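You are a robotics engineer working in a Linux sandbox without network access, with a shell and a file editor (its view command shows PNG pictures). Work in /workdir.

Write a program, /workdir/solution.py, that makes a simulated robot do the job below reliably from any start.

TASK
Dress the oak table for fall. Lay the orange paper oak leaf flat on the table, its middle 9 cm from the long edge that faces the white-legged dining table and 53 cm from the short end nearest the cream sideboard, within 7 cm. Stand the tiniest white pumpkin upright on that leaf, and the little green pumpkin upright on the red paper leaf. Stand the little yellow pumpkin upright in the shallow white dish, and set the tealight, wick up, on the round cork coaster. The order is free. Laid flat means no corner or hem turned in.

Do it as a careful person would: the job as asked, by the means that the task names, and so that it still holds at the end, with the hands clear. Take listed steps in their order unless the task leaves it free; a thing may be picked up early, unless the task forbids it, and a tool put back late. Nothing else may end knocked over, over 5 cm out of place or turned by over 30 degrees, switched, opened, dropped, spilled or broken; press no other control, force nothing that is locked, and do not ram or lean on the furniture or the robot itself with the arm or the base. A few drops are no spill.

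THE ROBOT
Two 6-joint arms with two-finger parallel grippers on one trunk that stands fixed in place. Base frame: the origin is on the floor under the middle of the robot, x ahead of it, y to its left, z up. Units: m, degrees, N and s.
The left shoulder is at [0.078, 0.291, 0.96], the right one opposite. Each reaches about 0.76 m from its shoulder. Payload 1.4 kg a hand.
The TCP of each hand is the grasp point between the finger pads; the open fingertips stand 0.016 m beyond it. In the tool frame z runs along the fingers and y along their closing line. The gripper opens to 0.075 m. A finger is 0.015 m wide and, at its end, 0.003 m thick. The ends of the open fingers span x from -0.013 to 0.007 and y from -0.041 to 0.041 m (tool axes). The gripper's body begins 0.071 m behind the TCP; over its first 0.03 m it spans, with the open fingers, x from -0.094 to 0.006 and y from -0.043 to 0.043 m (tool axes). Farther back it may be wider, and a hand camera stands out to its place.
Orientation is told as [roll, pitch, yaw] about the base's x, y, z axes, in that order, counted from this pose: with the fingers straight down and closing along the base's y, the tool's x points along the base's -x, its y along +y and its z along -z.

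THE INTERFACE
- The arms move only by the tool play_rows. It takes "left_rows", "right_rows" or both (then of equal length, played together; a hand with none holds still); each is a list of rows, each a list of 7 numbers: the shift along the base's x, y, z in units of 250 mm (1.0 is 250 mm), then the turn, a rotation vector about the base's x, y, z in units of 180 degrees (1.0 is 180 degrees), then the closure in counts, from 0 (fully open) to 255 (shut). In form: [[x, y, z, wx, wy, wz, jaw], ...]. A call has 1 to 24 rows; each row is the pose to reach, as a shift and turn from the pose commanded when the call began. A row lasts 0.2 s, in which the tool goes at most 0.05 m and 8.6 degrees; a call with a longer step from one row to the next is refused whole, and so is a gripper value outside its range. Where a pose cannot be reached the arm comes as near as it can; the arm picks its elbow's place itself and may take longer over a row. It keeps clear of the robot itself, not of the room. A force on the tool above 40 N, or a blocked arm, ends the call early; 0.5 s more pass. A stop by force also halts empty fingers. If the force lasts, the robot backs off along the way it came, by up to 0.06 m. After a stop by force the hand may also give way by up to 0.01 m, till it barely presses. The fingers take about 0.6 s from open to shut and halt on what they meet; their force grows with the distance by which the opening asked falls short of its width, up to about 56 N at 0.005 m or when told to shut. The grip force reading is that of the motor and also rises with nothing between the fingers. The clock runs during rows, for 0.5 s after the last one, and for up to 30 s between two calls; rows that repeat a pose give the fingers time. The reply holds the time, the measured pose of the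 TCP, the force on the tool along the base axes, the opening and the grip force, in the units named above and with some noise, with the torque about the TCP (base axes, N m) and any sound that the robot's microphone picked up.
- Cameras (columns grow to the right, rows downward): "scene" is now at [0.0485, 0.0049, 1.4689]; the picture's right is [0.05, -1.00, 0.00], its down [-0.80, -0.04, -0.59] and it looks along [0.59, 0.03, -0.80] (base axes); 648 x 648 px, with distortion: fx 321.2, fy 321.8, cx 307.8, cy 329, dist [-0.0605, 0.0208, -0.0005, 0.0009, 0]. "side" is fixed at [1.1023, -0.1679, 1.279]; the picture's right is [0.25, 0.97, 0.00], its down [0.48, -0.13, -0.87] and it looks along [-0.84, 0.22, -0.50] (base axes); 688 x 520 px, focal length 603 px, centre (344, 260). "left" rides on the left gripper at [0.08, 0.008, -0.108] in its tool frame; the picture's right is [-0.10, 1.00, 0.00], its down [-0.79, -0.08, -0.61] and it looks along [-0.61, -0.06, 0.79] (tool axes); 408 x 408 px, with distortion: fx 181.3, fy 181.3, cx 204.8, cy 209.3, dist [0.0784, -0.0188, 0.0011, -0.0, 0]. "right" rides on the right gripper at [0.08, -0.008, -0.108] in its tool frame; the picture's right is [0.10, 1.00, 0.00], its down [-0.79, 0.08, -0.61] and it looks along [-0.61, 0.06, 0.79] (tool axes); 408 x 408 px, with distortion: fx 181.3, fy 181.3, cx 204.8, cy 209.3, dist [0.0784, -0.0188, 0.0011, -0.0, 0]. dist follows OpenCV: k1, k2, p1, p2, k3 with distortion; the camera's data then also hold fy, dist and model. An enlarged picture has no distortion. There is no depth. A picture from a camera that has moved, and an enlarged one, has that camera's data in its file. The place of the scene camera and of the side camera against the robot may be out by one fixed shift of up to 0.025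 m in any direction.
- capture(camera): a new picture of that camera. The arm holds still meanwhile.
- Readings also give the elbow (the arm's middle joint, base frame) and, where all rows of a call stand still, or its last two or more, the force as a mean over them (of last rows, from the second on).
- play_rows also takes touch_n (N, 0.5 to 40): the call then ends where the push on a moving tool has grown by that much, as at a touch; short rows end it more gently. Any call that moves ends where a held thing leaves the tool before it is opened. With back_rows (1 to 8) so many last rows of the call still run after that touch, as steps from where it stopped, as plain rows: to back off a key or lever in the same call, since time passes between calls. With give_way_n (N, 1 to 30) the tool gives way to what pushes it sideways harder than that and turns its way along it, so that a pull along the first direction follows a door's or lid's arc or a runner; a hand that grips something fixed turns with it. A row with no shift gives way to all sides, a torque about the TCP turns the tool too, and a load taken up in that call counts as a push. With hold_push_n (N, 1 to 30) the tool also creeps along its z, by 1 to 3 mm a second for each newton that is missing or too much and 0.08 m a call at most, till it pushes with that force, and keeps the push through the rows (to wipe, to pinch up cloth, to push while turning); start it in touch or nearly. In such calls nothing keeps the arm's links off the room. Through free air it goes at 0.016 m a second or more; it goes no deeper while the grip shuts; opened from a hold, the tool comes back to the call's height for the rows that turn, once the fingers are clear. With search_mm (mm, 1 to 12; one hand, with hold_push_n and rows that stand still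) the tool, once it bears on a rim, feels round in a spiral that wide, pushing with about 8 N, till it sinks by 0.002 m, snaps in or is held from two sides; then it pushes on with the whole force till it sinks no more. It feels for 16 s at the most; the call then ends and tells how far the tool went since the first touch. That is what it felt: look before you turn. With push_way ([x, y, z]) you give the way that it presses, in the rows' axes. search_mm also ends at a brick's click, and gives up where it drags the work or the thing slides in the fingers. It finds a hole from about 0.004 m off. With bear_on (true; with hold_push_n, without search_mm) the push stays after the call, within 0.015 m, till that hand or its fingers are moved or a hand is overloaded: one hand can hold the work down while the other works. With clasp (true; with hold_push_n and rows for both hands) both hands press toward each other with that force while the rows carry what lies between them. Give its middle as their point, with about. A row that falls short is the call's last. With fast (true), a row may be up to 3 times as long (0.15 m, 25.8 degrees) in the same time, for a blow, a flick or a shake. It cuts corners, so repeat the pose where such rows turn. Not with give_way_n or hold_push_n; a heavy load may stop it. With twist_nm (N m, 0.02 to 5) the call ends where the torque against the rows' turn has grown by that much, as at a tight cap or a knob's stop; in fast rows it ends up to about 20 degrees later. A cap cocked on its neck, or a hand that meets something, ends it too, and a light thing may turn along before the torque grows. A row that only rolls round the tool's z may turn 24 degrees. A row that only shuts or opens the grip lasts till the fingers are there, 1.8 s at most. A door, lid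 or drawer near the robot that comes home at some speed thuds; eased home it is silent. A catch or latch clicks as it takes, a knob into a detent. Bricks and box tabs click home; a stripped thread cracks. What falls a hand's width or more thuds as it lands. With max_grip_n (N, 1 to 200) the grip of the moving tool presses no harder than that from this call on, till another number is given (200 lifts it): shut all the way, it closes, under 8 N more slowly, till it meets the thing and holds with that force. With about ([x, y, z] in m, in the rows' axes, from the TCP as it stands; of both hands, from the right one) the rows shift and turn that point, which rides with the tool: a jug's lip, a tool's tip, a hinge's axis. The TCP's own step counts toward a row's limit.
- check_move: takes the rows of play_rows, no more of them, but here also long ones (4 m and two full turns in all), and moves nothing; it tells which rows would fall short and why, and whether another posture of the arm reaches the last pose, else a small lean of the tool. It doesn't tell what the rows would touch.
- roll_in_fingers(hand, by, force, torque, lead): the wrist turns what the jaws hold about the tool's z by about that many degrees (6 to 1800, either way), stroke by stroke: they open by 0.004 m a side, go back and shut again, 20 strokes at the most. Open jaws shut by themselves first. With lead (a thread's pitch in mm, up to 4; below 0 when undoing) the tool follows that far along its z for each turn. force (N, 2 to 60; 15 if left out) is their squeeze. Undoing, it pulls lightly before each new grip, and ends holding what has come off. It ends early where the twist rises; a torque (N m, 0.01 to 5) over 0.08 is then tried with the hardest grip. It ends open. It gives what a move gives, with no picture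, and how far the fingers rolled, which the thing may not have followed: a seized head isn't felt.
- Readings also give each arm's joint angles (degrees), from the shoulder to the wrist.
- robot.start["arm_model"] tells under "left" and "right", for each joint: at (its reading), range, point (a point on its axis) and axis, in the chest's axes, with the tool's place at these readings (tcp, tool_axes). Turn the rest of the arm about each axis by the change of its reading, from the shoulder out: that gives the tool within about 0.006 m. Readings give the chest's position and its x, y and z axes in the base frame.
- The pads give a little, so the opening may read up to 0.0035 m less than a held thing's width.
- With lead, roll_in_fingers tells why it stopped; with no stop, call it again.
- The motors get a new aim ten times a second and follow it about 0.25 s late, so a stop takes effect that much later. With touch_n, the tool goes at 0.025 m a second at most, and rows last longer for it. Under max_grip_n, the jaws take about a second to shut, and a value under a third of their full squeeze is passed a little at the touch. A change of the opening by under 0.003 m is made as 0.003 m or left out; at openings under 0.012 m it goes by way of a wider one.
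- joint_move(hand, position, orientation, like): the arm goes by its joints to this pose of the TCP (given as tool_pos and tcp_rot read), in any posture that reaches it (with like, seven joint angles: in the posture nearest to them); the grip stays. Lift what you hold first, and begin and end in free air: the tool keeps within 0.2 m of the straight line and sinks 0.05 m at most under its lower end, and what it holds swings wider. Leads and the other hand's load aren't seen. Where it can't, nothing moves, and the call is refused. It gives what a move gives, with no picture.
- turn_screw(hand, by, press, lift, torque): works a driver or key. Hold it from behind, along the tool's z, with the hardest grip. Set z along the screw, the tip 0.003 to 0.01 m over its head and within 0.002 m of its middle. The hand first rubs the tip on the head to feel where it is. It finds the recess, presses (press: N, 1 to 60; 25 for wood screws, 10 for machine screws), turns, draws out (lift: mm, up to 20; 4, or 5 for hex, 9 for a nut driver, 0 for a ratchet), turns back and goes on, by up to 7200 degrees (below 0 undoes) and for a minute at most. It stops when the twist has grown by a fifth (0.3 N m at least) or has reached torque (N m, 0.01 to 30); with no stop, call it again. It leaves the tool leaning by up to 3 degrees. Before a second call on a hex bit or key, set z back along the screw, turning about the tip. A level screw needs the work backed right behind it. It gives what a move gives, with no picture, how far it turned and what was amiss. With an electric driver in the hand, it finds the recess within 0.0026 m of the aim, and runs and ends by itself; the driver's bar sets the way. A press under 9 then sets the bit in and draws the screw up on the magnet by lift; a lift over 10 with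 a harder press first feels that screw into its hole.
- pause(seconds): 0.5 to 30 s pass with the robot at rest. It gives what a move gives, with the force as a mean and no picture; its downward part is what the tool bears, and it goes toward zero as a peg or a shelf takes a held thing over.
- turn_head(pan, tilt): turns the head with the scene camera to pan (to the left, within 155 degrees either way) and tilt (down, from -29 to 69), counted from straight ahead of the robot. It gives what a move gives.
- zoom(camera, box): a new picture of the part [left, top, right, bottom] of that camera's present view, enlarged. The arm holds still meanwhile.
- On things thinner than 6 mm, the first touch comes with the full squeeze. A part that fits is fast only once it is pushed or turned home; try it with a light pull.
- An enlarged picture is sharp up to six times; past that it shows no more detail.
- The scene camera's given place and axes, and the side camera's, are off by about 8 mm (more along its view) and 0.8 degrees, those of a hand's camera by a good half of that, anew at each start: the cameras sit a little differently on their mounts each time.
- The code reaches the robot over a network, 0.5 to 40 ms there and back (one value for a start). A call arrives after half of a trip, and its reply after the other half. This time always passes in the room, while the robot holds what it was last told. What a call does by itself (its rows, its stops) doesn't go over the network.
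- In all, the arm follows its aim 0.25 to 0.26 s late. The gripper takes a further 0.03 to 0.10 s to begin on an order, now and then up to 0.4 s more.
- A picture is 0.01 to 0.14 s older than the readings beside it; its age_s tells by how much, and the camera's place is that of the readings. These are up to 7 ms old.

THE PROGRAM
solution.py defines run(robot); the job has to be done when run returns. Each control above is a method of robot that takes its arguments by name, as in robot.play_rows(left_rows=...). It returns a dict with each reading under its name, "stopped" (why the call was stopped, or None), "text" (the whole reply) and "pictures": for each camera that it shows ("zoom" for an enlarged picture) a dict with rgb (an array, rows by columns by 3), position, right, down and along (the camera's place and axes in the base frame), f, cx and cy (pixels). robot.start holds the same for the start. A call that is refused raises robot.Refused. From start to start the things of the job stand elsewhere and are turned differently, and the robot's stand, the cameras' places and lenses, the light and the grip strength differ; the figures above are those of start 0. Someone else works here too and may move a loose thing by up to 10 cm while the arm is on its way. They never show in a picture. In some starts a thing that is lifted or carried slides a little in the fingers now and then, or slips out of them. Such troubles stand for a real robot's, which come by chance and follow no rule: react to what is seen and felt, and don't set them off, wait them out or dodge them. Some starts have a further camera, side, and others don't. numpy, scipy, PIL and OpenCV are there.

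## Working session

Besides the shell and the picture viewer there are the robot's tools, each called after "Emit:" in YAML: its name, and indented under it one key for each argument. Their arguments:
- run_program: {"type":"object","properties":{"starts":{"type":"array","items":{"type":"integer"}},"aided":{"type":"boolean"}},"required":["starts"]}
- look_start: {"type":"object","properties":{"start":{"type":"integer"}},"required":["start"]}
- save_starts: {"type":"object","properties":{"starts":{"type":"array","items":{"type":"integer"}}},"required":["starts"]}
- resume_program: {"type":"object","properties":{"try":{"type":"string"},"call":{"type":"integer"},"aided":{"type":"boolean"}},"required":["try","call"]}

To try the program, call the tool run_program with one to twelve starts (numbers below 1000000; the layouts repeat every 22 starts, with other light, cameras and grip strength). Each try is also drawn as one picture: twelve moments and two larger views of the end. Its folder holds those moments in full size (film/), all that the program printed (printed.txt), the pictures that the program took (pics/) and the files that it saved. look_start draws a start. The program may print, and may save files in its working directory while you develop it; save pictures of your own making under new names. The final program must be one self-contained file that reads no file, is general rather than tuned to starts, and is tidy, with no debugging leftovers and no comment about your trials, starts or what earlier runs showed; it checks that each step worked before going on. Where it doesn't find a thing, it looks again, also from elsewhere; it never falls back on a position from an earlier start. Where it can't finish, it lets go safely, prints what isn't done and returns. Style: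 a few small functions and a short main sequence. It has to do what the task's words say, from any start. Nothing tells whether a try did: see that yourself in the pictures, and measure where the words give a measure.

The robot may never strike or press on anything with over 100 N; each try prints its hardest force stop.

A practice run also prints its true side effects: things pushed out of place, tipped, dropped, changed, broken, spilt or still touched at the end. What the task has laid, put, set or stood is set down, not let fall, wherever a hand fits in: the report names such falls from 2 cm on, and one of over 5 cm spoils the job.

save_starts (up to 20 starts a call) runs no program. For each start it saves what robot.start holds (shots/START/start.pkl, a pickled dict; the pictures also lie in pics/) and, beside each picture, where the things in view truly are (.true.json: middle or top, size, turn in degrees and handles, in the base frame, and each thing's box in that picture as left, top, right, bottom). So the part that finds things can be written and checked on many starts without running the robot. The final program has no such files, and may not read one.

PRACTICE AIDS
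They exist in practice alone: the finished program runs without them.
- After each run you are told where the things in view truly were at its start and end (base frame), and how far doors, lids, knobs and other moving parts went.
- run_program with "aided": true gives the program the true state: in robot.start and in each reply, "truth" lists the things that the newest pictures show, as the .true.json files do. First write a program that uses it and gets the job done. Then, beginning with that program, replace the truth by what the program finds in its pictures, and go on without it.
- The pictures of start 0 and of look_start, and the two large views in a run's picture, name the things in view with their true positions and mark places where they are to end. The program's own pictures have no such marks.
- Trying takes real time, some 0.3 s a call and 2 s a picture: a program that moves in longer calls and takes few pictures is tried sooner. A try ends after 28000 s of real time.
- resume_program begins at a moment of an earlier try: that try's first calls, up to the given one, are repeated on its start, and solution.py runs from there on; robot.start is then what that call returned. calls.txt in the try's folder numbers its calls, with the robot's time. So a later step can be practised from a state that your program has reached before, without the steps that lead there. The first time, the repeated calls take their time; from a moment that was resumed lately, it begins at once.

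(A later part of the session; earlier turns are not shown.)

```bash
cd /workdir; sed -n 420,800p main.py
```

```text
            yield Sighting(1 - 2 * abs(np.sqrt(hull['m00'] / np.pi) / kind.radius - 1), middle)

    def fit_round(self, patch, kind, expected, height_doubt):
        """Fits the kind's outline to a patch; the quality is the share of it that is seen."""
        patch = ndimage.binary_fill_holes(cv2.morphologyEx(patch.astype(np.uint8), cv2.MORPH_CLOSE, disc(5)))
        edge = self.open_edge(patch)
        inside = cv2.distanceTransform(np.pad(patch, 1).astype(np.uint8), cv2.DIST_L2, 5)[1:-1, 1:-1].copy()
        height = TABLE + kind.level if expected is None else expected[2]
        stretch = np.array([1, 1, kind.radius / kind.depth])
        rays, tolerance = unit(self.rays(edge) * stretch), 0.06 * kind.radius

        def misses(place, rays):
            return (norm(np.cross((place - self.eye) * stretch, rays), axis=1) - kind.radius) / tolerance

        for _ in range(3):
            _, thickness, _, pixel = cv2.minMaxLoc(inside)
            cv2.circle(inside, pixel, int(thickness * 1.3), 0, -1)
            place = self.on_plane(np.array(pixel), height)
            if expected is not None and unit(self.eye - expected)[2] < 0.45:
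                place = self.eye + unit(place - self.eye) * norm(expected - self.eye)
            if not max(3.5, 0.2 * self.focal * kind.radius / norm(place - self.eye)) < thickness:
                continue
            for gate in (8, 3.3):
                near = rays[abs(misses(place, rays)) < gate]
                if len(near) >= 15:
                    place = least_squares(
                        lambda p: np.r_[misses(p, near), np.full(10, 0.3 * (p[2] - height) / height_doubt)],
                        place, loss='soft_l1', x_scale=0.01).x
            spokes = edge[abs(misses(place, rays)) < 1.6] - self.project(place)
            on_table = abs(place[2] - height) < 0.012 + 2 * height_doubt
            yield Sighting(on_table * len(set(heading(spokes) // 15)) / 24, place)

    def fit_disc(self, edge, kind):
        """Fits an ellipse to a small level disc; its long axis gives the range at any slant."""
        rays = self.rays(edge)
        sight = unit(rays.mean(0))
        across = unit(np.cross(sight, UP))
        axes = np.array([across, np.cross(across, sight)])
        points = rays @ axes.T / (rays @ sight)[:, None]
        size = np.ptp(points[:, 0]) / 2

        def spokes(ellipse):
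            return (points / size - ellipse[:2]) @ turn(2, ellipse[4])[:2, :2] / ellipse[2:4]

        def misses(ellipse):
            out = norm(spokes(ellipse), axis=1)
            beyond = (out - 1) * out / norm(spokes(ellipse) / ellipse[2:4], axis=1)
            return (beyond + 0.5 / self.focal / size) / 0.03

        def strain(ellipse):
            return np.repeat([(ellipse[3] / ellipse[2] + sight[2]) / 0.15, ellipse[4] / 15], 10)

        ellipse = np.array([0, 0, 1, np.ptp(points[:, 1]) / 2 / size, 0])
        for loss in ('soft_l1', 'cauchy'):
            ellipse = least_squares(lambda each: np.r_[misses(each), strain(each)], ellipse,
                                    loss=loss, x_scale=[1, 1, 1, 1, 60]).x
        shown = len(set(heading(spokes(ellipse)[abs(misses(ellipse)) < 1.6]) // 15)) / 24
        toward = unit(sight + size * ellipse[:2] @ axes)
        return Sighting(shown - 0.2 * abs(strain(ellipse)).max(),
                        self.eye + toward * kind.radius / (size * ellipse[2]))

    def fit_rim(self, kind, place, stem=UP):
        """Moves a pumpkin's outline to where the tone steps most, which holds in shadow too."""
        squash = np.eye(3) - (1 - kind.depth / kind.radius) * np.outer(stem, stem)
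        across = unit(np.cross(place - self.eye, UP))
        ways = [across, unit(np.cross(across, place - self.eye)), 15 * (place - self.eye)]
        for size in (0.002, 0.0007):
            sight = np.linalg.solve(squash, place - self.eye)
            circle = Rotation.from_rotvec(np.radians(np.c_[0:360:10]) * unit(sight)).apply(unit(np.cross(sight, UP)))
            rim = circle @ squash / np.sqrt(kind.radius ** -2 - norm(sight) ** -2)
            places = place + size * np.mgrid[-7:8, -7:8, -7:8].reshape(3, -1).T @ ways
            outer, inner = (self.sample(self.tone, places[:, None] + scale * rim, 0) for scale in (1.06, 0.94))
            scores = np.tanh(norm((outer - inner) * [13, 7, 3], axis=2)).mean(1)
            place = places[scores.argmax()]
        return Sighting(scores.max() - 0.1, place)

    def spot(self, name, expected, within, stem=UP):
        """The thing's place as a hand sees it, if that is near where it is expected; else None."""
        kind, found = KINDS[name], self.find(name, expected, height_doubt=0.011)
        if name == 'tealight':
            edges = map(self.open_edge, self.patches(kind.colour))
            found = [self.fit_disc(edge, kind) for edge in edges if len(edge) > 40]
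        elif name in PUMPKINS:
            guesses = [self.eye + unit(place - self.eye) * norm(expected - self.eye) for _, place in found]
            found = [self.fit_rim(kind, guess, stem) for guess in (expected, *guesses)
                     if norm(guess - expected) < 0.12]
        found = by_quality(Sighting(quality - 2 * norm(place - expected), place) for quality, place in found
                           if quality > 0.45 and abs(place[2] - expected[2]) < 0.04)
        return found[0].place if found and norm(flat(found[0].place - expected)) < within else None

    def rib_axis(self, kind, place):
        """The axis of a pumpkin: the one whose meridians follow the ribs best."""
        frames = turn(2, 137.5 * np.arange(1500)) @ turn(1, angle_of(np.linspace(1, 0, 1500)))
        polar, around = np.meshgrid(np.arange(15, 170, 10), np.arange(0, 360, 5))
        normals = (turn(2, around) @ turn(1, polar))[..., 2].reshape(-1, 3)
        skin = 0.95 * normals * [kind.radius, kind.radius, kind.depth] * (1 - 0.3 * UP * normals ** 8)
        size = self.focal * kind.radius / norm(self.eye - place)
        fine, coarse = (cv2.GaussianBlur(self.tone[..., 2], (0, 0), size / part) for part in (30, 10))
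        ribs = self.sample(np.clip(fine - coarse, -0.08, 0.08), place + skin @ frames.transpose(0, 2, 1), 0)
        shown = (unit(self.eye - place) @ frames @ normals.T > 0.4).reshape(-1, *polar.shape)
        meridians = (ribs.reshape(shown.shape) * shown).sum(2) ** 2 / (shown.sum(2) + 1)
        return frames[np.argmax(meridians.sum(1) / shown.sum((1, 2))), :, 2]

    def stem_of(self, kind, place):
        """The way that a pumpkin's stem points: to the end where a stalk stands out from its flanks."""
        place = self.fit_rim(kind, place).place
        axis, toward_eye = self.rib_axis(kind, place), unit(self.eye - place)
        across = np.linspace(-0.015, 0.015, 31)[:, None] * unit(np.cross(axis, toward_eye))
        stalk = np.linspace(0.85 * kind.depth, kind.height - kind.level - 0.003, 8)[:, None, None]

        def contrast(end):
            strip = cv2.blur(self.sample(self.tone, place + stalk * end + across, 0), (4, 1))
            flanks = norm(strip[:, 10:-10] - [strip[:, :-20], strip[:, 20:]], axis=3)
            return flanks.min(0).mean(0).max() - 0.05 * end @ toward_eye

        return axis if angle_of(axis[2]) < TIPPED else max(axis, -axis, key=contrast)


def mount_error(camera, grey, tcp, axes, width):
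    """The camera's shift, in tool axes, that puts the fingertips where they show; none if in doubt."""
    tips = tcp + np.array([[0.004, side * (width / 2 + 0.0035), 0.016] for side in (-1, 1)]) @ axes.T
    grey = cv2.GaussianBlur(grey, (0, 0), 0.8)
    expected, seen, half = camera.project(tips), [], int(0.1 * camera.focal)
    for corner in np.maximum(expected.astype(int) - half, 0):
        crop = grey[corner[1]:corner[1] + 3 * half, corner[0]:corner[0] + 2 * half]
        dark, light = np.percentile(crop, 3), np.median(crop[:half // 2])
        mask = cv2.morphologyEx((crop < (dark + light) / 2).astype(np.uint8), cv2.MORPH_OPEN, disc(3))
        if light < 2 * dark or not mask.any():
            return np.zeros(3)
        edge = outline_of(mask)
        seen.append(corner + edge[edge[:, 1] <= edge[:, 1].min() + 1].mean(0))
    toward_tips, ray = tips.mean(0) - camera.eye, camera.rays(np.mean(seen, 0))
    scale = norm(expected[1] - expected[0]) / norm(seen[1] - seen[0])
    error = (toward_tips - ray * scale * (toward_tips @ camera.axes[2]) / (ray @ camera.axes[2])) @ axes
    return error * (norm(error) < 0.015)


def table_frame(view, places):
    """The table's near left corner and its axes: inward and to the right along the long edge."""
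    middle = np.r_[places.mean(0)[:2], TABLE]
    tone = view.tone * np.float32([3, 3, 1])
    no_wood = (view.tone[..., 2] < -0.9) | (norm(view.tone[..., :2], axis=2) > 0.15)
    tone[cv2.dilate(no_wood.astype(np.uint8), disc(7)) > 0] = np.nan

    def steps(outward, along, stretch):
        """Changes of tone across lines that lie ever further out, beyond all the things."""
        distances = ((places - middle) @ outward).max() + np.arange(0.015, 0.3, 0.002)
        tones = view.sample(tone, middle + distances[:, None, None] * outward + stretch[:, None] * along, np.nan)
        return distances[2:-2], np.clip(np.nan_to_num(tones[:-4] - tones[4:]), -0.09, 0.09).mean(1)

    edges = []
    for yaw in heading(middle) + np.arange(-70, 70):
        inward, right = (turn(2, yaw) * [1, -1, 1]).T[:2]
        distances, change = steps(-inward, right, np.arange(-0.3, 0.7, 0.01))
        edges.append((change[:, 2].max(), distances[change[:, 2].argmax()], inward, right))
    _, to_edge, inward, right = max(edges, key=lambda edge: edge[0])
    distances, change = steps(-right, inward, np.arange(0.02, 0.74, 0.005) - to_edge)
    strength = norm(change, axis=1)
    first = np.argmax(strength > 0.5 * strength.max())
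    to_end = distances[first + strength[first:first + 6].argmax()]
    return middle - to_edge * inward - to_end * right, np.array([inward, right])


def clutter_in(view, corner, axes, places):
    """Points that may be filled by things outside the job: all space that shows no bare wood.

    The carved bookend and the lid slope up from their left ends, which bounds the height there.
    """
    a, b, v = view.tone.transpose(2, 0, 1)
    mask = ((np.hypot(a, b) > 0.17) | (v < -0.75)).astype(np.uint8)
    for name, place in places.items():
        points = place + 1.25 * (shape_of(name) if name in SOLIDS else shape_of('dish') * [1, 1, 0] * KINDS[name].radius / 0.07)
        cv2.fillConvexPoly(mask, cv2.convexHull(view.project(points).astype(np.int32)), 0)
    mask = cv2.morphologyEx(cv2.morphologyEx(mask, cv2.MORPH_OPEN, disc(3)), cv2.MORPH_CLOSE, disc(9))
    cells = corner + np.dstack(np.mgrid[0.01:0.6:0.006, 0.02:1.1:0.006]) @ axes
    filled = view.sample(mask, cells, 0) > 0
    columns = np.arange(filled.shape[1])
    run = 0.006 * (columns - np.maximum.accumulate(np.where(filled, 0, columns), axis=1))
    points = []
    for height in np.arange(0.005, 0.21, 0.01):
        filled &= (view.sample(mask, cells + height * UP, 0) > 0) & (height < 0.04 + 0.7 * run)
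        points.append(cells[filled] + height * UP)
    return np.concatenate(points)


def shape_of(name):
    """Points that fill a thing, from its middle; of the dish only the rim."""
    kind = KINDS[name]
    points = np.mgrid[-0.076:0.077:0.004, -0.076:0.077:0.004, 0:0.07:0.004].reshape(3, -1).T
    points[:, 2] = kind.height - kind.level - points[:, 2]
    out, up = norm(points[:, :2], axis=1), points[:, 2]
    if 'pumpkin' in name:
        inside = (np.hypot(out / kind.radius, up / kind.depth) < 1.04) | (out < 0.007)
    else:
        inside = (out < kind.radius) & (out > kind.radius - 0.016)
    return points[inside & (up > -kind.level)]


class Scene(namedtuple('Scene', 'places tipped corner axes clutter arms')):
    """The things of the job and how they lean, the table, what else is on it, and the arms."""

    def place(self, name):
        if name == 'leaf spot':
            return self.corner + [LEAF_FROM_EDGE, LEAF_FROM_END] @ self.axes
        return self.places[name]

    def stem(self, name):
        return self.tipped.get(name, UP)

    def changed(self, name, place):
        return self._replace(places={**self.places, name: place})

    def obstacles(self, but=None, also=None):
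        things = [place + shape_of(name) for name, place in self.places.items()
                  if name != but and name in (*SOLIDS, 'dish', also)]
        return cKDTree(np.concatenate([self.clutter, PLATFORM, *things]), balanced_tree=False)

    def off_base(self, name):
        """How far a thing is from where it belongs; infinite if either is not seen."""
        base = JOBS[name].base
        if name not in self.places or base not in (*self.places, 'leaf spot'):
            return np.inf
        return norm(flat(self.place(name) - self.place(base)))

    def seat(self, name):
        return flat(self.place(JOBS[name].base)) + (TABLE + JOBS[name].seat) * UP

    def open_jobs(self):
        return [name for name, job in JOBS.items() if self.off_base(name) > job.within or name in self.tipped]

    def with_others_done(self, but):
        scene = self
        for name in self.open_jobs():
            if but not in (name, JOBS[name].base) and np.isfinite(self.off_base(name)):
                scene = scene.changed(name, scene.seat(name) + KINDS[name].level * UP)
        return scene


def best_of(sightings):
    """One place for each thing; a patch goes to the kind that it fits best."""
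    places = {}
    for (quality, place), name in sorted(sightings, key=lambda each: -each[0].quality):
        taken = any(norm(flat(place - other)) < 0.03 and JOBS.get(name, JOBS['oak leaf']).base != rival
                    and JOBS.get(rival, JOBS['oak leaf']).base != name for rival, (_, other) in places.items())
        if name not in places and not taken and quality > 0.55 and norm(place[:2]) < 0.95:
            places[name] = Sighting(quality, place)
    return places


class Head:
    """The head camera, by whose measures all is planned."""

    def __init__(self, robot):
        self.robot, self.pan = robot, robot.start['head pan, tilt'][0]
        self.shift, self.frame = np.zeros(3), None

    def view(self, box=(0, 0, 648, 648), aside=0):
        self.robot.turn_head(pan=self.pan + aside, tilt=54)
        return self.zoom(box)

    def zoom(self, box):
        return View(zoom(self.robot, 'scene', box), self.shift, turn(2, self.pan) @ [0.55, 0, TABLE])

    def close_up(self, whole, place, half=54):
        pixel = np.clip(whole.project(place), half, 648 - half)
        return self.zoom([*(pixel - half), *(pixel + half)])

    def find_things(self):
        """Looks ahead, then closer and to both sides, until all things are clearly seen."""
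        sightings, wide = [], (110, 110, 538, 538)
        for box, aside in ((wide, 0), ((90, 180, 370, 460), 0), ((280, 180, 560, 460), 0), (wide, 25), (wide, -25)):
            view = self.view(box, aside)
            sightings += [(Sighting(quality - abs(aside) / 250, place), name)
                          for name in KINDS for quality, place in view.find(name)]
            best = best_of(sightings)
            if len(best) == len(KINDS) and min(quality for quality, _ in best.values()) > 0.7:
                break
        if not best:
            raise Trouble('nothing of the job is to be seen')
        places = {name: place for name, (_, place) in best.items()}
        for name, job in JOBS.items():
            if {name, job.base} <= set(places) and norm(flat(places[name] - places[job.base])) < 0.05:
                toward_eye = view.eye - places[name]
                places[name] = places[name] + toward_eye * job.seat / toward_eye[2]
        return places

    def face_work(self):
        """Turns to the things, and measures its height over them by the size of the dish."""
        places = self.find_things()
        self.pan = float(heading(np.mean([*places.values()], 0)))
        if 'dish' in places:
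            close = self.close_up(self.view(), places['dish'], 75)
            for quality, dish in close.find('dish', height_doubt=1.0)[:1]:
                self.shift[2] += (quality > 0.7) * np.clip(TABLE + KINDS['dish'].level - dish[2], -0.035, 0.035)

    def survey(self, arms):
        places, whole = self.find_things(), self.view()
        self.frame = self.frame or table_frame(whole, np.array([*places.values()]))
        stems = {name: self.close_up(whole, places[name]).stem_of(KINDS[name], places[name])
                 for name in PUMPKINS if name in places}
        tipped = {name: stem for name, stem in stems.items() if angle_of(stem[2]) > TIPPED}
        for arm in arms:
            arm.agree_with(places)
        return Scene(places, tipped, *self.frame, clutter_in(whole, *self.frame, places), arms)


# ------------------------------------------------------------------ planning

PLATFORM = np.mgrid[0.035:0.156:0.01, -0.405:0.406:0.01, 0.793:0.894:0.02].reshape(3, -1).T
HOVER, ROOMY, TIGHT = 0.09, 0.012, 0.002
MOST_TRIES = 10
SEARCH = np.array([(0.08, 0.06), (0.12, 0.26), (0.12, 0.5), (0.3, 0.1), (0.28, 0.36)])

# How a hand works on a thing: the point of the tool that meets it, that point's height over the
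# thing's foot, the fingers' opening and the tilts and rolls of the hand that are of use.
Hold = namedtuple('Hold', 'point height opening tilts rolls')
Stances = namedtuple('Stances', 'tcp axes room merit')
# A planned step; `start` and `end` are poses of the tool, `goal` is where the thing's foot ends.
Step = namedtuple('Step', 'merit room action arm name hold start end goal')
CHANCE = np.random.default_rng(0)
PRESS = Hold(np.array([-0.003, 0, 0.016]), 0, 0, np.r_[5:40:5, 40:74:2], [0])


def grasp_of(name):
    if name == 'tealight':
        return Hold(np.array([-0.002, 0, 0.010]), 0.010, 0.06, np.r_[0:40:5, 40:58:2], [0])
    return Hold(np.array([-0.002, 0, 0.003]), KINDS[name].level + 0.001, OPEN,
                np.r_[-40:40:5, 40:62:2], [0, -15, 15, -30, 30])


def push_of(name):
    """The shut fingers lie on their side, so that their straight edge stands beside the thing."""
    return Hold(np.array([0.016 + KINDS[name].radius, 0, 0.003]), 0.016, 0, np.r_[44:76:2], [-90, 90])


def hand_spheres(opening):
    """The fingers, the body, the wrist and the camera as rows of x, y, z, radius in tool axes."""
    finger = [(x, out, z, radius) for z, out, radius, spread in (
        (0.013, 0.002, 0.003, (-0.010, 0.004)), (-0.003, 0.004, 0.004, (-0.014, 0.002)),
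        (-0.02, 0.006, 0.006, (-0.03, -0.015, 0)), (-0.04, 0.010, 0.009, (-0.055, -0.028, -0.003)),
        (-0.058, 0.013, 0.013, (-0.081, -0.044, -0.007))) for x in spread]
    spheres = [(x, side * (opening / 2 + out), z, radius) for x, out, z, radius in finger for side in (-1, 1)]
    spheres += [(x, y, -0.086, 0.016) for x in (-0.078, -0.044, -0.01) for y in (-0.027, 0.027)]
    spheres += [(-0.044, 0, -0.125, 0.037), (-0.044, 0, -0.166, 0.04)]
    spheres += [(x, 0, -0.12, 0.009) for x in (0.015, 0.04, 0.06)]
    return np.array(spheres + [(x, y, z, 0.012) for x, z in ((0.083, -0.112), (0.09, -0.121)) for y in (-0.01, 0.01)])


def room_at(root, tcp, axes, spheres, obstacles):
    """For each pose, the least of the gaps to the table and to obstacles and of the spare reach."""
    joints, spare = joints_for(root, tcp, axes)
    centres = tcp[:, None] + spheres[:, :3] @ axes.transpose(0, 2, 1)
    radii = spheres[:, 3] + 0.02 * norm(spheres[:, :3], axis=1)
    over_table = (centres[..., 2] - radii - TABLE)[:, spheres[:, 2] < -0.03].min(1)
    room = np.minimum(np.minimum(spare + 0.005, over_table), 2 * ROOMY)
    room[((joints < JOINT_LOW) | (joints > JOINT_HIGH)).any(1)] = -1
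    alive = room > 0
    elbow, pitch_joint, _ = links(root, joints[alive])
    forearm = pitch_joint[:, None] + np.linspace(0, 1, 6)[:, None] * (elbow - pitch_joint)[:, None]
    gaps = obstacles.query(np.concatenate([centres[alive], forearm], 1), distance_upper_bound=0.07)[0]
    room[alive] = np.minimum(room[alive], (gaps - np.r_[radii, np.full(6, 0.04)]).min(1))
    return room


def way_out(axes):
    """The direction in which a hand comes and goes: along its fingers, but steeply."""
    lean = flat(-axes[..., 2])
    lean = lean * np.minimum(1, 0.45 / np.maximum(norm(lean, axis=-1, keepdims=True), 1e-9))
    return lean + UP * np.sqrt(1 - (lean ** 2).sum(-1, keepdims=True))


def stances(root, foot, hold, obstacles):
    """The clear poses at a thing among all tilts, rolls and swings of the hand.

    A little chance in their merit keeps a second attempt from being just like the first.
    """
    tilt, roll, swing = np.reshape(np.meshgrid(hold.tilts, hold.rolls, np.arange(-110, 111, 10)), (3, -1))
    axes = attitude(heading(foot - root) + swing, tilt, roll)
    tcp = foot + hold.height * UP - axes @ hold.point
    room, spheres = np.ones(len(tcp)), hand_spheres(hold.opening)
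    for back in np.linspace(0, HOVER, 4):
```

```bash
cd /workdir; sed -n 800,1141p main.py
```

```text
    for back in np.linspace(0, HOVER, 4):
        clear = room >= TIGHT
        room[clear] = np.minimum(room[clear], room_at(
            root, (tcp + back * way_out(axes))[clear], axes[clear], spheres, obstacles))
    strain = 6e-5 * (abs(tilt - 20) + abs(roll)) + 3e-5 * abs(swing) + 7e-4 * CHANCE.random(len(tcp))
    merit = room - 0.6 * np.maximum(room - ROOMY, 0) - strain
    return Stances(*(part[room >= TIGHT] for part in (tcp, axes, room, merit)))


def foot_of(scene, name):
    return scene.place(name) - KINDS[name].level * UP


def route(root, name, hold, start, end, obstacles):
    """The lowest clear way for a held thing between two poses, straight or by a detour; or None."""
    spheres = np.r_[hand_spheres(2 * KINDS[name].radius), [[*hold.point, KINDS[name].radius * 0.9]]]
    across = np.cross(unit(end[0] - start[0]), UP)

    def room(one, other, count=12):
        return room_at(root, *between(one, other, count), spheres, obstacles).min()

    for lift in (0.04, 0.07, 0.10, 0.13):
        first, last = (within_reach(root, (tcp + lift * UP, axes)) for tcp, axes in (start, end))
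        tcp, axes = (part[1] for part in between(first, last, 3))
        needed = np.clip(room(first, last, 2) - 0.002, TIGHT, ROOMY)
        for aside in (0, 0.04, -0.04, 0.08, -0.08, 0.12, -0.12):
            middle = tcp + aside * across, axes
            if min(room(first, middle), room(middle, last)) >= needed:
                return [first, middle, last]
    return None


def plan_carry(scene, name, goal, slack=0):
    """The best way to carry a thing so that it stays upright, or comes as near to it as can be."""
    hold, obstacles, steps = grasp_of(name), scene.obstacles(but=name), []
    stem = scene.stem(name)
    for arm in scene.arms:
        starts = stances(arm.root, foot_of(scene, name), hold, obstacles)
        for short in np.arange(0, slack + 0.001, 0.007) if len(starts.tcp) else ():
            spot = goal + short * unit(flat(arm.root - goal))
            ends = stances(arm.root, spot, hold, obstacles)
            lean = angle_of((stem @ starts.axes) @ (UP @ ends.axes).T)
            merits = starts.merit[:, None], ends.merit[None]
            total = np.minimum(*merits) + 0.2 * np.add(*merits) - 6e-4 * lean - 0.1 * short - 18 * short ** 2
            total[lean > angle_of(stem[2]) + 3] = -np.inf
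            if np.isfinite(total).any():
                here, there = np.unravel_index(total.argmax(), total.shape)
                steps.append(Step(total.max(), min(starts.room[here], ends.room[there]), carry, arm, name, hold,
                                  (starts.tcp[here], starts.axes[here]), (ends.tcp[there], ends.axes[there]), spot))
    return next((step for step in best_first(steps)
                 if route(step.arm.root, name, hold, step.start, step.end, obstacles)), None)


def plan_slide(scene, name, goal, slack=0):
    """The best way to slide a leaf under the shut fingertips, which press ahead of its middle."""
    hold, obstacles, foot, steps = PRESS, scene.obstacles(but=name), foot_of(scene, name), []
    ahead, radius = unit(goal - foot), KINDS[name].radius
    for arm in scene.arms:
        tcp, axes, room, merit = stances(arm.root, foot + 0.35 * radius * ahead, hold, obstacles)
        for short in np.unique(np.linspace(0, slack, 4)) if len(tcp) else ():
            way = np.linspace(0, 1, 10)[1:, None] * (goal - short * ahead - foot)
            beside = obstacles.query(foot + way[3:] + 0.004 * UP)[0].min() - radius
            rooms = [room_at(arm.root, tcp + by, axes, hand_spheres(0), obstacles) for by in way[::2]]
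            least = np.minimum(np.min([room, *rooms], 0), beside + TIGHT)
            total = least + merit - room - 0.25 * short
            best = total.argmax()
            steps.append(Step(total[best], least[best], slide, arm, name, hold, (tcp[best], axes[best]),
                              (tcp[best] + way[-1], axes[best]), foot + way[-1]))
    return best_step(steps)


def plan_push(scene, name):
    """The best way to push a thing that no hand can grip toward an arm and away from the clutter.

    At the very end of the arm's reach the fingers get less far past the thing than they should.
    """
    hold, foot, clutter = push_of(name), foot_of(scene, name), cKDTree(scene.clutter)
    if any(len(stances(arm.root, foot, grasp_of(name), clutter).tcp) for arm in scene.arms):
        return None
    obstacles, steps = scene.obstacles(but=name, also='coaster'), []

    def ease(places):
        reach = np.min([norm(flat(places - arm.root), axis=-1) for arm in scene.arms], 0)
        return np.minimum(clutter.query(places)[0], 0.08) - np.maximum(reach, 0.66)

    for arm, short, length in product(scene.arms, (0, 0.005, 0.01, 0.015, 0.02), (0.04, 0.08)):
        root = arm.root + short * unit(foot - arm.root)
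        tcp, axes, room, merit = stances(root, foot, hold, obstacles)
        if len(tcp):
            way = [pushed(root, tcp, axes, share * length) for share in (0.5, 1)]
            feet = [foot + flat(place - tcp) for place, _ in way]
            least = np.min([room, *(room_at(root, *pose, hand_spheres(0), obstacles) for pose in way),
                            *(obstacles.query(place)[0] - KINDS[name].radius for place in feet)], 0)
            gain = ease(feet[-1]) - ease(foot)
            total = least + merit - room + 0.4 * gain - 0.5 * short - 0.05 * length - 0.15
            best = np.argmax(total - (least < TIGHT))
            if gain[best] > 0.005:
                steps.append(Step(total[best], least[best], push, arm, name, hold, (tcp[best], axes[best]),
                                  tuple(part[best] for part in way[-1]), feet[-1][best]))
    return best_step(steps)


def pushed(root, tcp, axes, length):
    """Where a push ends: it bends round the arm's root, and stays within reach."""
    ahead = tcp + length * axes[..., 0]
    return within_reach(root, (ahead, turn(2, heading(ahead - root) - heading(tcp - root)) @ axes))


def best_first(steps):
    return sorted((step for step in steps if step.room >= TIGHT), key=lambda step: -step.merit)


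def best_step(steps):
    return next(iter(best_first(steps)), None)


def free_spots(scene, name):
    """Bare places on the table for a thing; first those that are near it and easy for both arms."""
    spots = scene.corner + np.mgrid[0.07:0.45:0.03, 0.07:0.7:0.03].reshape(2, -1).T @ scene.axes
    gaps = [norm(flat(spots - place), axis=1) - KINDS[other].radius
            for other, place in scene.places.items() if other != name]
    gaps += [scene.obstacles(but=name).query(spots)[0] - 0.02]
    from_here = norm(flat(spots - scene.place(name)), axis=1)
    reach = np.max([norm(flat(spots - arm.root), axis=1) for arm in scene.arms], 0)
    free = (np.min(gaps, 0) > KINDS[name].radius + 0.025) & (from_here > 0.03)
    return spots[free][np.argsort((from_here + 2 * np.maximum(reach, 0.62))[free])]


def plan_aside(scene, name, plan_then, job):
    """The best move of a thing to a bare spot, after which `plan_then` finds a step for the job."""
    steps = []
    for spot in free_spots(scene, name)[:50]:
        step = plan_carry(scene, name, spot)
        if then := step and plan_then(scene.changed(name, spot + KINDS[name].level * UP), job):
            steps.append(step._replace(merit=(step.merit + then.merit) / 2 - 0.03))
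        if len(steps) == 8:
            break
    return best_step(steps)


def plan_onto_base(scene, name):
    plan = plan_slide if name == 'oak leaf' else plan_carry
    return plan(scene, name, scene.seat(name), JOBS[name].slack)


def plan_job(scene, name):
    """A job in one step; else its first step, to where the other arm takes over or into reach."""
    if np.isinf(scene.off_base(name)) or JOBS[name].base in scene.open_jobs():
        return None
    if name not in SOLIDS:
        return plan_onto_base(scene, name)
    if any(norm(flat(place - scene.seat(name))) < KINDS[name].radius + KINDS[other].radius
           for other, place in scene.places.items() if other != name and other in SOLIDS):
        return None
    return (plan_onto_base(scene, name) or plan_aside(scene, name, plan_onto_base, name)
            or plan_push(scene, name))


def next_step(scene, tries):
    """The first job that gains nothing by waiting, else the best; else a move that clears the way."""
    movable = [name for name in JOBS if name in scene.places and tries[name] < MOST_TRIES]
    jobs, waiting = [name for name in scene.open_jobs() if name in movable], []
    for name in jobs:
        if step := plan_job(scene, name):
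            later = plan_job(scene.with_others_done(name), name)
            if not later or later.merit < step.merit + 0.003:
                return step
            waiting.append(step)
    clearing = (plan_aside(scene, other, plan_job, name) for name in jobs for other in movable
                if other != name and other in SOLIDS and plan_job(scene.changed(other, -UP), name))
    return best_step(waiting) or next(filter(None, clearing), None)


# ------------------------------------------------------------------ doing


def backed(pose, distance):
    return pose[0] + distance * way_out(pose[1]), pose[1]


def close_in(scene, step, stops, tries):
    """Nears a thing look by look, and corrects the arm by where the hand sees the thing.

    A thing that the head keeps finding in its place is trusted to be there when a look fails.
    """
    arm, place, before = step.arm, scene.place(step.name), step.arm.shift
    least_spare = min(joints_for(arm.root, *step.start)[1], 0) - 0.008
    arm.opening = step.hold.opening
    arm.unfold(*backed(step.start, HOVER))
    for back in stops:
        if back < HOVER:
            arm.line(backed(step.start, back), stride=0.015)
        view = arm.close_up(place) if step.name == 'tealight' else arm.look()
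        seen = view.spot(step.name, place, 0.075 if back == HOVER else 0.02, scene.stem(step.name))
        gap = np.zeros(3) if seen is None else seen - place
        lost = seen is None and tries < (5 if back == HOVER else 3)
        astray = norm(flat(before - arm.shift + gap)) > 0.028
        if lost or astray or joints_for(arm.root - gap, *step.start)[1] < least_spare:
            arm.sighted = {} if seen is None else {step.name: seen}
            arm.line(backed(arm.pose(), HOVER - back))
            raise Trouble(f'the {step.name} is not where it was thought to be')
        arm.correct(gap)


def pick_up(arm, name, tcp, axes):
    if name == 'tealight':
        arm.line((tcp + 0.009 * UP, axes), stride=0.008)
        arm.feel_down(0.021)
        arm.line((flat(tcp) + (arm.pose()[0][2] + 0.002) * UP, axes))
    else:
        arm.line((tcp, axes), stride=0.008)
    arm.set_fingers(0)
    if not 1.5 < arm.width() / KINDS[name].radius < 2.3:
        arm.set_fingers(OPEN)
        arm.line(backed(arm.pose(), HOVER), stride=0.015)
        raise Trouble(f'the fingers missed the {name}')


def bring(arm, scene, step, end):
    """Carries the held thing over its goal, and follows the dish if that has been moved.

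    Returns the pose at which to set it down, which is where it stood if the way is barred.
    """
    start = here = arm.pose()
    into_dish, way_back = norm(flat(step.goal - scene.places.get('dish', 0))) < 0.045, []
    for _ in range(3):
        way = route(arm.root, step.name, step.hold, here, end, scene.obstacles(but=step.name))
        if way is None:
            break
        arm.line(way[0], stride=0.01)
        arm.line(*way[1:], stride=0.02)
        if not arm.holds():
            raise Trouble(f'the {step.name} has slipped out')
        seen = arm.look().spot('dish', scene.place('dish'), 0.14) if into_dish else None
        gap = np.zeros(3) if seen is None else flat(seen - scene.place('dish'))
        here, end, way_back = end, (end[0] + gap, end[1]), way[::-1] + way_back
        if norm(gap) < 0.025:
            return end
        scene = scene.changed('dish', scene.place('dish') + gap)
        spheres, obstacles = hand_spheres(step.hold.opening), scene.obstacles(but=step.name)
        if room_at(arm.root, *between(end, end, 1), spheres, obstacles)[0] < 0:
            break
    if way_back:
        arm.line(*way_back, stride=0.02)
    return start


def set_down(arm, hold, tcp, axes):
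    arm.line((tcp + 0.012 * UP, axes), stride=0.008)
    arm.feel_down(0.05)
    arm.set_fingers(hold.opening)
    arm.line(backed(arm.pose(), HOVER), stride=0.012)


def carry(scene, step, tries):
    arm, (end, axes) = step.arm, step.end
    close_in(scene, step, (HOVER, 0.045) if step.name == 'tealight' else (HOVER, 0.04, 0.025), tries)
    pick_up(arm, step.name, *step.start)
    held_higher = (arm.pose()[0] - step.start[0]) * UP
    set_down(arm, step.hold, *bring(arm, scene, step, (end + held_higher, axes)))


def slide(scene, step, tries):
    arm, (start, axes), (end, _) = step.arm, step.start, step.end
    close_in(scene, step, (), tries)
    arm.line((start + 0.018 * UP, axes), stride=0.01)
    if not arm.feel_down(0.05):
        raise Trouble(f'the fingers did not meet the {step.name}')
    pressing = (arm.pose()[0][2] - 0.008) * UP
    arm.line((flat(start) + pressing, axes), (flat(end) + pressing, axes), stride=0.008, free=False)
    arm.line((arm.pose()[0] + HOVER * UP, axes), stride=0.012)


def push(scene, step, tries):
    close_in(scene, step, (HOVER, 0.04), tries)
    step.arm.line(step.start, stride=0.008)
    step.arm.line(step.end, stride=0.005, free=False)
    step.arm.line(backed(step.arm.pose(), HOVER), stride=0.012)


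def look_over(arms, scene, point, height):
    """The view of the nearest hand that gets to some height over a point of the table; else None."""
    hold = Hold(np.zeros(3), height, OPEN, np.r_[-20:50:5], [0])
    for arm in sorted(arms, key=lambda arm: norm(point - arm.root)):
        tcp, axes, _, merit = stances(arm.root, flat(point) + TABLE * UP, hold, scene.obstacles())
        if len(tcp):
            try:
                arm.unfold(tcp[merit.argmax()], axes[merit.argmax()])
                return arm.look()
            finally:
                arm.park()
    return None


def align(head, arms):
    """Lets each hand see one of the things, to be compared with the head's next survey."""
    head.face_work()
    scene = head.survey(arms)
    marks = [name for name in ('dish', 'coaster', *PUMPKINS) if name in scene.places]
    for arm in arms:
        for name in sorted(marks, key=lambda name: norm(scene.place(name) - arm.root) + 0.1 * (name in PUMPKINS)):
            view = look_over([arm], scene, scene.place(name), 0.12)
            if view and (seen := view.spot(name, scene.place(name), 0.15)) is not None:
                arm.sighted = {name: seen}
                break


def take_stock(head, arms, before):
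    """Surveys the table, and looks with the hands for what the head does not find."""
    scene = head.survey(arms)
    spots = [place for name, place in before.items() if name not in scene.places]
    for spot in spots + [*scene.corner + SEARCH @ scene.axes]:
        missing = [name for name in KINDS if name not in scene.places]
        if missing and (view := look_over(arms, scene, spot, 0.15)):
            known = [(Sighting(2, place), name) for name, place in scene.places.items()]
            found = best_of(known + [(each, name) for name in missing for each in view.find(name, None, 0.01)])
            for name in set(found) & set(missing):
                scene = scene.changed(name, flat(found[name].place) + (TABLE + KINDS[name].level) * UP)
    before.update(scene.places)
    return scene


def attempt(robot, action, *arguments):
    try:
        return action(*arguments)
    except (Trouble, robot.Refused) as trouble:
        print(f'Trouble: {trouble}')
        return None


def run(robot):
    head, arms = Head(robot), [Arm(robot, side) for side in ROOTS]
    for arm in arms:
        attempt(robot, arm.check_camera)
    attempt(robot, align, head, arms)
    tries, seen = Counter(), {}
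    while (scene := attempt(robot, take_stock, head, arms, seen)) and (step := next_step(scene, tries)):
        tries[step.name] += 1
        attempt(robot, step.action, scene, step, tries[step.name])
        attempt(robot, step.arm.park)
    left = scene.open_jobs() if scene else JOBS
    print(f'Not in place: {", ".join(left)}.' if left else 'The table is dressed.')
```

Emit:
resume_program:
  try: "033_start10"
  call: 205
  aided: true

```text
start 10: the program ran to its end; ended at 929 s after 326 calls; force stops 0; side effects: none; picture: runs/034_start10/film.png
truly, at the start (base frame, m): paper oak leaf middle [0.759, -0.229, 0.78], its own corners [[0.849, -0.201, 0.78], [0.698, -0.197, 0.78], [0.715, -0.276, 0.78], [0.819, -0.256, 0.78]], 100% lying open; table edge near the pumpkin candle top [0.629, -0.106, 0.78], turned -135.0 degrees; tiny white pumpkin middle [0.606, -0.025, 0.806], turned 36.0 degrees; tealight middle [0.774, -0.011, 0.788], turned -38.0 degrees; coaster top [0.679, 0.184, 0.786], turned -135.0 degrees; little green pumpkin middle [0.563, 0.16, 0.813], turned 131.0 degrees; red paper leaf middle [0.477, 0.322, 0.78], its own corners [[0.529, 0.402, 0.78], [0.411, 0.305, 0.78], [0.476, 0.257, 0.78], [0.541, 0.338, 0.78]], 100% lying open; little yellow pumpkin middle [0.335, 0.238, 0.811], turned 122.0 degrees; candle dish top [0.431, 0.106, 0.786], turned -135.0 degrees; white candle dish middle [0.431, 0.106, 0.79], turned -135.0 degrees; coaster middle [0.679, 0.184, 0.783], turned -135.0 degrees
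truly, at the end (base frame, m): paper oak leaf middle [0.658, -0.119, 0.78], its own corners [[0.749, -0.091, 0.78], [0.598, -0.086, 0.78], [0.614, -0.165, 0.78], [0.718, -0.147, 0.78]], 100% lying open; table edge near the pumpkin candle top [0.629, -0.106, 0.78], turned -135.0 degrees; tiny white pumpkin middle [0.66, -0.113, 0.806], turned -6.0 degrees; tealight middle [0.778, -0.003, 0.788], turned -40.0 degrees; coaster top [0.679, 0.184, 0.786], turned -135.0 degrees; little green pumpkin middle [0.481, 0.322, 0.813], turned 156.0 degrees; red paper leaf middle [0.478, 0.322, 0.78], its own corners [[0.529, 0.402, 0.78], [0.411, 0.305, 0.78], [0.476, 0.257, 0.78], [0.541, 0.338, 0.78]], 100% lying open; little yellow pumpkin middle [0.431, 0.105, 0.817], turned 177.0 degrees; candle dish top [0.431, 0.106, 0.786], turned -135.0 degrees
Not in place: tealight.
```

```bash
cd /workdir; cat tools/off.py tools/off2.py tools/off3.py tools/off4.py; cat tools/lg.sh tools/res.py; cat tools/resurvey.py
```

```text
"""offline planner test: true layouts + clutter from a saved picture"""
import sys,time,pickle,glob,json; sys.path.insert(0,'/workdir')
import main as M, numpy as np
from data import *
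np.set_printoptions(precision=3,suppress=True,linewidth=200)
LONG={'yellow':'yellow pumpkin','green':'green pumpkin','white':'white pumpkin','tealight':'tealight','dish':'dish','coaster':'coaster','oak':'oak leaf','red':'red leaf'}
A=load()
def seen(s):
    from t5 import calibrated
    _,x=calibrated(s,A[s]['D'][2]); pan=M.heading(np.array(A[s]['D'][1]['pic']['along']))
    T=truths(s,A[s]['D'][1]['truth']); around=M.turn(2,pan)@[0.55,0,M.TABLE]
    v=M.View(A[s]['D'][2]['pic'],x[3:],around); P={n:v.find(n)[0].place for n in M.KINDS if v.find(n)}
    d=np.median([M.flat(T[k]-P[n]) for k,n in LONG.items() if n in P],0)
    w=M.View(A[s]['D'][1]['pic'],x[3:],around); c,ax=M.table_frame(w,np.array([*P.values()]))
    return M.Scene(P,{},c,ax,M.clutter_in(w,c,ax,P)).shifted(d),T
def layout(s,ref):
    T=truths(s)
    for f in glob.glob(f'/workdir/shots/{s+22}/pics/*.true.json'):
        for t in json.load(open(f))['things']:
            if t['name'] in NAMES and NAMES[t['name']] not in T: T[NAMES[t['name']]]=np.array(t.get('centre',t.get('top')))
    right=M.unit(M.flat(T['oak']-T['goal'])); yaw=round((M.heading(right)+90)/45)*45; ax=(M.turn(2,yaw)*[1,-1,1]).T[:2]
    c=T['goal']-np.array([.09,.53])@ax
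    loc=(ref.clutter-ref.corner)@ref.axes.T
    return M.Scene({n:np.r_[T[k][:2],M.TABLE+M.KINDS[n].level] for k,n in LONG.items()},{},c,ax,c+loc@ax+(ref.clutter[:,2:]-M.TABLE)*M.UP)
def reach_to(p): return [np.linalg.norm(M.flat(p-s),axis=-1) for s in M.SHOULDERS.values()]
def gaps_to_things(sc,n,p): return min(np.linalg.norm(M.flat(p-q))-M.KINDS[n].radius-M.KINDS[o].radius for o,q in sc.places.items() if o!=n)
def describe(st):
    def a(p): 
        z=p[1][:,2]; return f"y{M.heading(z)-M.heading(p[0]-M.SHOULDERS[st.side]):.0f}"
    z=st.start[1][:,2]; t=np.degrees(np.arccos(-z[2])); roll=np.degrees(np.arctan2(st.start[1][2,1],-st.start[1][2,0]))
    return f"{st.name[:3]}{'~' if st.action is M.slide else '>' if st.action is M.rake else ''} {st.side[0]} r{st.room*1000:.0f} t{t:.0f}"+(f" ro{roll:.0f}" if abs(roll)>1 else '')+f" {a(st.start)}>{a(st.end or st.start)}"
def play(sc):
    out=[]
    for _ in range(14):
        st=M.next_step(sc,M.Counter())
        if st is None: break
        lift=''
        if st.action is M.carry:
            w=M.route(st.side,st.name,st.hold,st.start,st.end,sc.obstacles(but=st.name)); l=round((w[0][0]-st.start[0])[2]*100); lift=f' L{l}' if l>4 else ''
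        sc=sc.changed(st.name,st.goal+M.KINDS[st.name].level*M.UP); off=sc.off_base(st.name)*1000
        out.append(describe(st)+lift+(f' o{off:.0f}' if off>1 else ''))
    return out,sc.open_jobs()
if __name__=='__main__':
    refs={s:seen(s) for s in A}
    import cv2; from mont import mont
    ims=[]
    for s,(sc,T) in refs.items():
        print(s,len(sc.places),(sc.place('leaf spot')-T['goal'])*1000,len(sc.clutter))
        im=np.zeros((300,560,3),np.uint8); loc=(sc.clutter-sc.corner)@sc.axes.T
        for (u,v),z in zip(loc,sc.clutter[:,2]): cv2.circle(im,(int(v*500),299-int(u*500)),2,(80,int((z-.78)*1200),255),-1)
        for n,p in sc.places.items(): u,v=(p-sc.corner)@sc.axes.T; cv2.circle(im,(int(v*500),299-int(u*500)),int(M.KINDS[n].radius*500),(0,255,0),1)
        ims.append(im)
    cv2.imwrite('/workdir/view/a.png',np.vstack([np.hstack(ims[i:i+2]) for i in range(0,8,2)]))
    pickle.dump({s:r[0] for s,r in refs.items()},open('/workdir/tools/refs.pkl','wb'))
from off import *
refs=pickle.load(open('/workdir/tools/refs.pkl','rb'))
for s in map(int,sys.argv[1:]) if len(sys.argv)>1 else range(22):
    sc=layout(s,refs[{10:10,14:36,11:36,17:36}.get(s,43)]); t=time.time()
    out,left=play(sc); print(s,f'{time.time()-t:.0f}s',' | '.join(out),'LEFT '+str(left) if left else '',flush=True)
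"""offline: things moved at random by up to 10 cm"""
from off import *
refs=pickle.load(open('/workdir/tools/refs.pkl','rb'))
import multiprocessing as mp
def one(k):
    rng=np.random.default_rng(k); s=k%22
    sc=layout(s,refs[{10:10,14:36,11:36,17:36}.get(s,43)])
    for _ in range(200):
        n=rng.choice(M.SOLIDS); p=sc.place(n)+M.turn(2,rng.uniform(0,360))@[rng.uniform(.05,.1),0,0]
        uv=(p-sc.corner)@sc.axes.T
        if uv.min()>.05 and gaps_to_things(sc,n,p)>0 and sc.obstacles(but=n).query(p)[0]>M.KINDS[n].radius and min(reach_to(p))>FAR: break
    else: return None
    t=time.time(); sc=sc.changed(n,p); out,left=play(sc)
    return f"{k} s{s} {n[:3]} reach {min(reach_to(p)):.3f} {time.time()-t:.0f}s "+' | '.join(o for o in out if o[:3]==n[:3])+(' LEFT '+str(left) if left else '')
FAR=float(sys.argv[1])
with mp.Pool() as P:
    for r in P.imap(one,range(int(sys.argv[2]),int(sys.argv[3]))):
        if r: print(r,flush=True)
from off import *
import cv2
refs=pickle.load(open('/workdir/tools/refs.pkl','rb'))
def make(k,FAR=.70):
    rng=np.random.default_rng(k); s=k%22
    sc=layout(s,refs[{10:10,14:36,11:36,17:36}.get(s,43)])
    for _ in range(200):
        n=rng.choice(M.SOLIDS); p=sc.place(n)+M.turn(2,rng.uniform(0,360))@[rng.uniform(.05,.1),0,0]
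        uv=(p-sc.corner)@sc.axes.T
        if uv.min()>.05 and gaps_to_things(sc,n,p)>0 and sc.obstacles(but=n).query(p)[0]>M.KINDS[n].radius and min(reach_to(p))>FAR: break
    return sc.changed(n,p),n
def draw(sc,label):
    im=np.zeros((400,400,3),np.uint8); px=lambda p:(int(200-p[1]*500),int(470-p[0]*500))
    for p in sc.clutter: cv2.circle(im,px(p),2,(80,int((p[2]-.78)*1200),255),-1)
    for n,p in sc.places.items(): cv2.circle(im,px(p),int(M.KINDS[n].radius*500),(0,255,0),1); cv2.putText(im,n[:3],px(p),0,.4,(255,255,255))
    for S in M.SHOULDERS.values(): cv2.circle(im,px(S),int(.696*500),(255,100,0),1)
    cv2.putText(im,label,(5,15),0,.5,(255,255,255)); return im
if __name__=='__main__':
    ims=[]
    for k in map(int,sys.argv[1:]):
        sc,n=make(k)
        for _ in range(10):
            st=M.next_step(sc,M.Counter())
            if st is None: break
            sc=sc.changed(st.name,st.goal+M.KINDS[st.name].level*M.UP)
        ims.append(draw(sc,str(k)))
        far=M.cKDTree([[9,9,9]])
        print(k,n,np.round(reach_to(sc.place(n)),3),[(side[0],past,len(M.stances(side,M.foot_of(sc,n),M.sweep_of(n,past),sc.obstacles(but=n,also='coaster')).tcp),len(M.stances(side,M.foot_of(sc,n),M.sweep_of(n,past),far).tcp)) for side in M.SHOULDERS for past in (.012,-.004)])
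    ims+=[ims[0]*0]*(-len(ims)%4)
    cv2.imwrite('/workdir/view/a.png',np.vstack([np.hstack(ims[i:i+4]) for i in range(0,len(ims),4)]))
#!/bin/sh
# short log of a run: no move lines
grep -v -e '  move' -e '  touch' -e ' mount' -e '  stem' /workdir/runs/$1/log.txt | sed -e 's/array//g' -e "s/'//g" -e 's/  */ /g' -e 's/ fr \[.*//' -e 's/MISSING \[\] //' -e 's/  *tilts {} tipped {}//' | cut -c1-${2:-200}
"""one line per try from the debug log"""
import sys,glob,re
for d in sorted(glob.glob(f'/workdir/runs/{sys.argv[1]}_*'),key=lambda x:int(x.split('start')[1])):
    L=open(d+'/log.txt').read().split('\n'); out=[]
    for l in L:
        if m:=re.search(r'STEP (\w+) (\w+)( \w+)? (left|right) room (\d+) tilt (\d+) roll (-?\d+)',l): out.append(f"{m[2][:3]}{'~' if m[1]=='slide' else '>' if m[1]=='rake' else ''}.{m[4][0]}{m[6]}"+(f'r{m[7]}' if int(m[7]) else '')+(f'({m[5]})' if int(m[5])<12 else ''))
        elif 'Trouble' in l: out.append('!'+('slip' if 'left the tool' in l else 'moved' if 'not where' in l else l[15:60]))
        elif 'felt False' in l: out.append('?nofeel')
        elif 'SOUND' in l: out.append('SOUND')
        elif 'MISSING' in l and 'MISSING []' not in l: out.append('miss'+re.search(r'MISSING (\[.*?\])',l)[1])
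    sv=[l for l in L if 'survey' in l]
    print(d.split('/')[-1][4:],' '.join(out),'|',re.sub("[' ]",'',sv[-1].split(' off ')[1]) if sv else '')
"""replay a survey from the saved pictures: survey(run, call of its last zoom, shift)"""
from callpic import *
import main as M
np.set_printoptions(precision=3,suppress=True,linewidth=200)
class Fake:
    def __init__(s,run,first):
        s.calls=[(int(l.split()[0]),l.split()[-1]) for l in open(f'/workdir/runs/{run}/calls.txt')]; s.run=run
        s.z=[c for c,k in s.calls if k=='zoom' and c>=first]; s.start={'head pan, tilt':[0,54]}
    def turn_head(s,**k): pass
    def zoom(s,**k): s.last=zoomfile(s.run,s.z.pop(0)); return {'pictures':{'zoom':loadpic(s.last)}}
def survey(run,first,shift):
    r=Fake(run,first); h=M.Head(r); h.shift=np.array(shift)/1000; h.pan=float(M.heading(loadpic(zoomfile(run,r.z[0]))['along'])); return h.survey(),h
def overlay(run,call,h,sc,at,half=.09,scale=6):
    f=zoomfile(run,call); v=M.Camera(loadpic(f),h.shift); im=cv2.imread(f); c=v.project(at).astype(int); n=int(half*v.focal/np.linalg.norm(at-v.eye))
    crop=cv2.resize(im[c[1]-n:c[1]+n,c[0]-n:c[0]+n],None,fx=scale,fy=scale,interpolation=cv2.INTER_CUBIC)
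    for p in sc.clutter[sc.clutter[:,2]<.79]: cv2.circle(crop,tuple(((v.project(p)-c+n+.5)*scale).astype(int)),2,(0,255,0),-1)
    return cv2.resize(crop,(600,600))
def heights(sc,at,half=.09):
    im=np.zeros((600,600,3),np.uint8); px=lambda p:(int(300-(p[1]-at[1])*300/half),int(300-(p[0]-at[0])*300/half)); top={}
    for p in sc.clutter:
        k=px(p); top[k]=max(top.get(k,0),p[2]-.78)
    for k,z in top.items(): cv2.putText(im,str(int(z*100+.6)),(k[0]-5,k[1]+5),0,.4,(255,255,255))
    cv2.circle(im,px(at),int(.0185*300/half),(0,255,0),1); return im
if __name__=='__main__':
    run,first=sys.argv[1],int(sys.argv[2]); sc,h=survey(run,first,eval(sys.argv[3])); at=sc.place('tealight'); print(at)
    cv2.imwrite('/workdir/view/a.png',np.hstack([overlay(run,first,h,sc,at),heights(sc,at)]))
```

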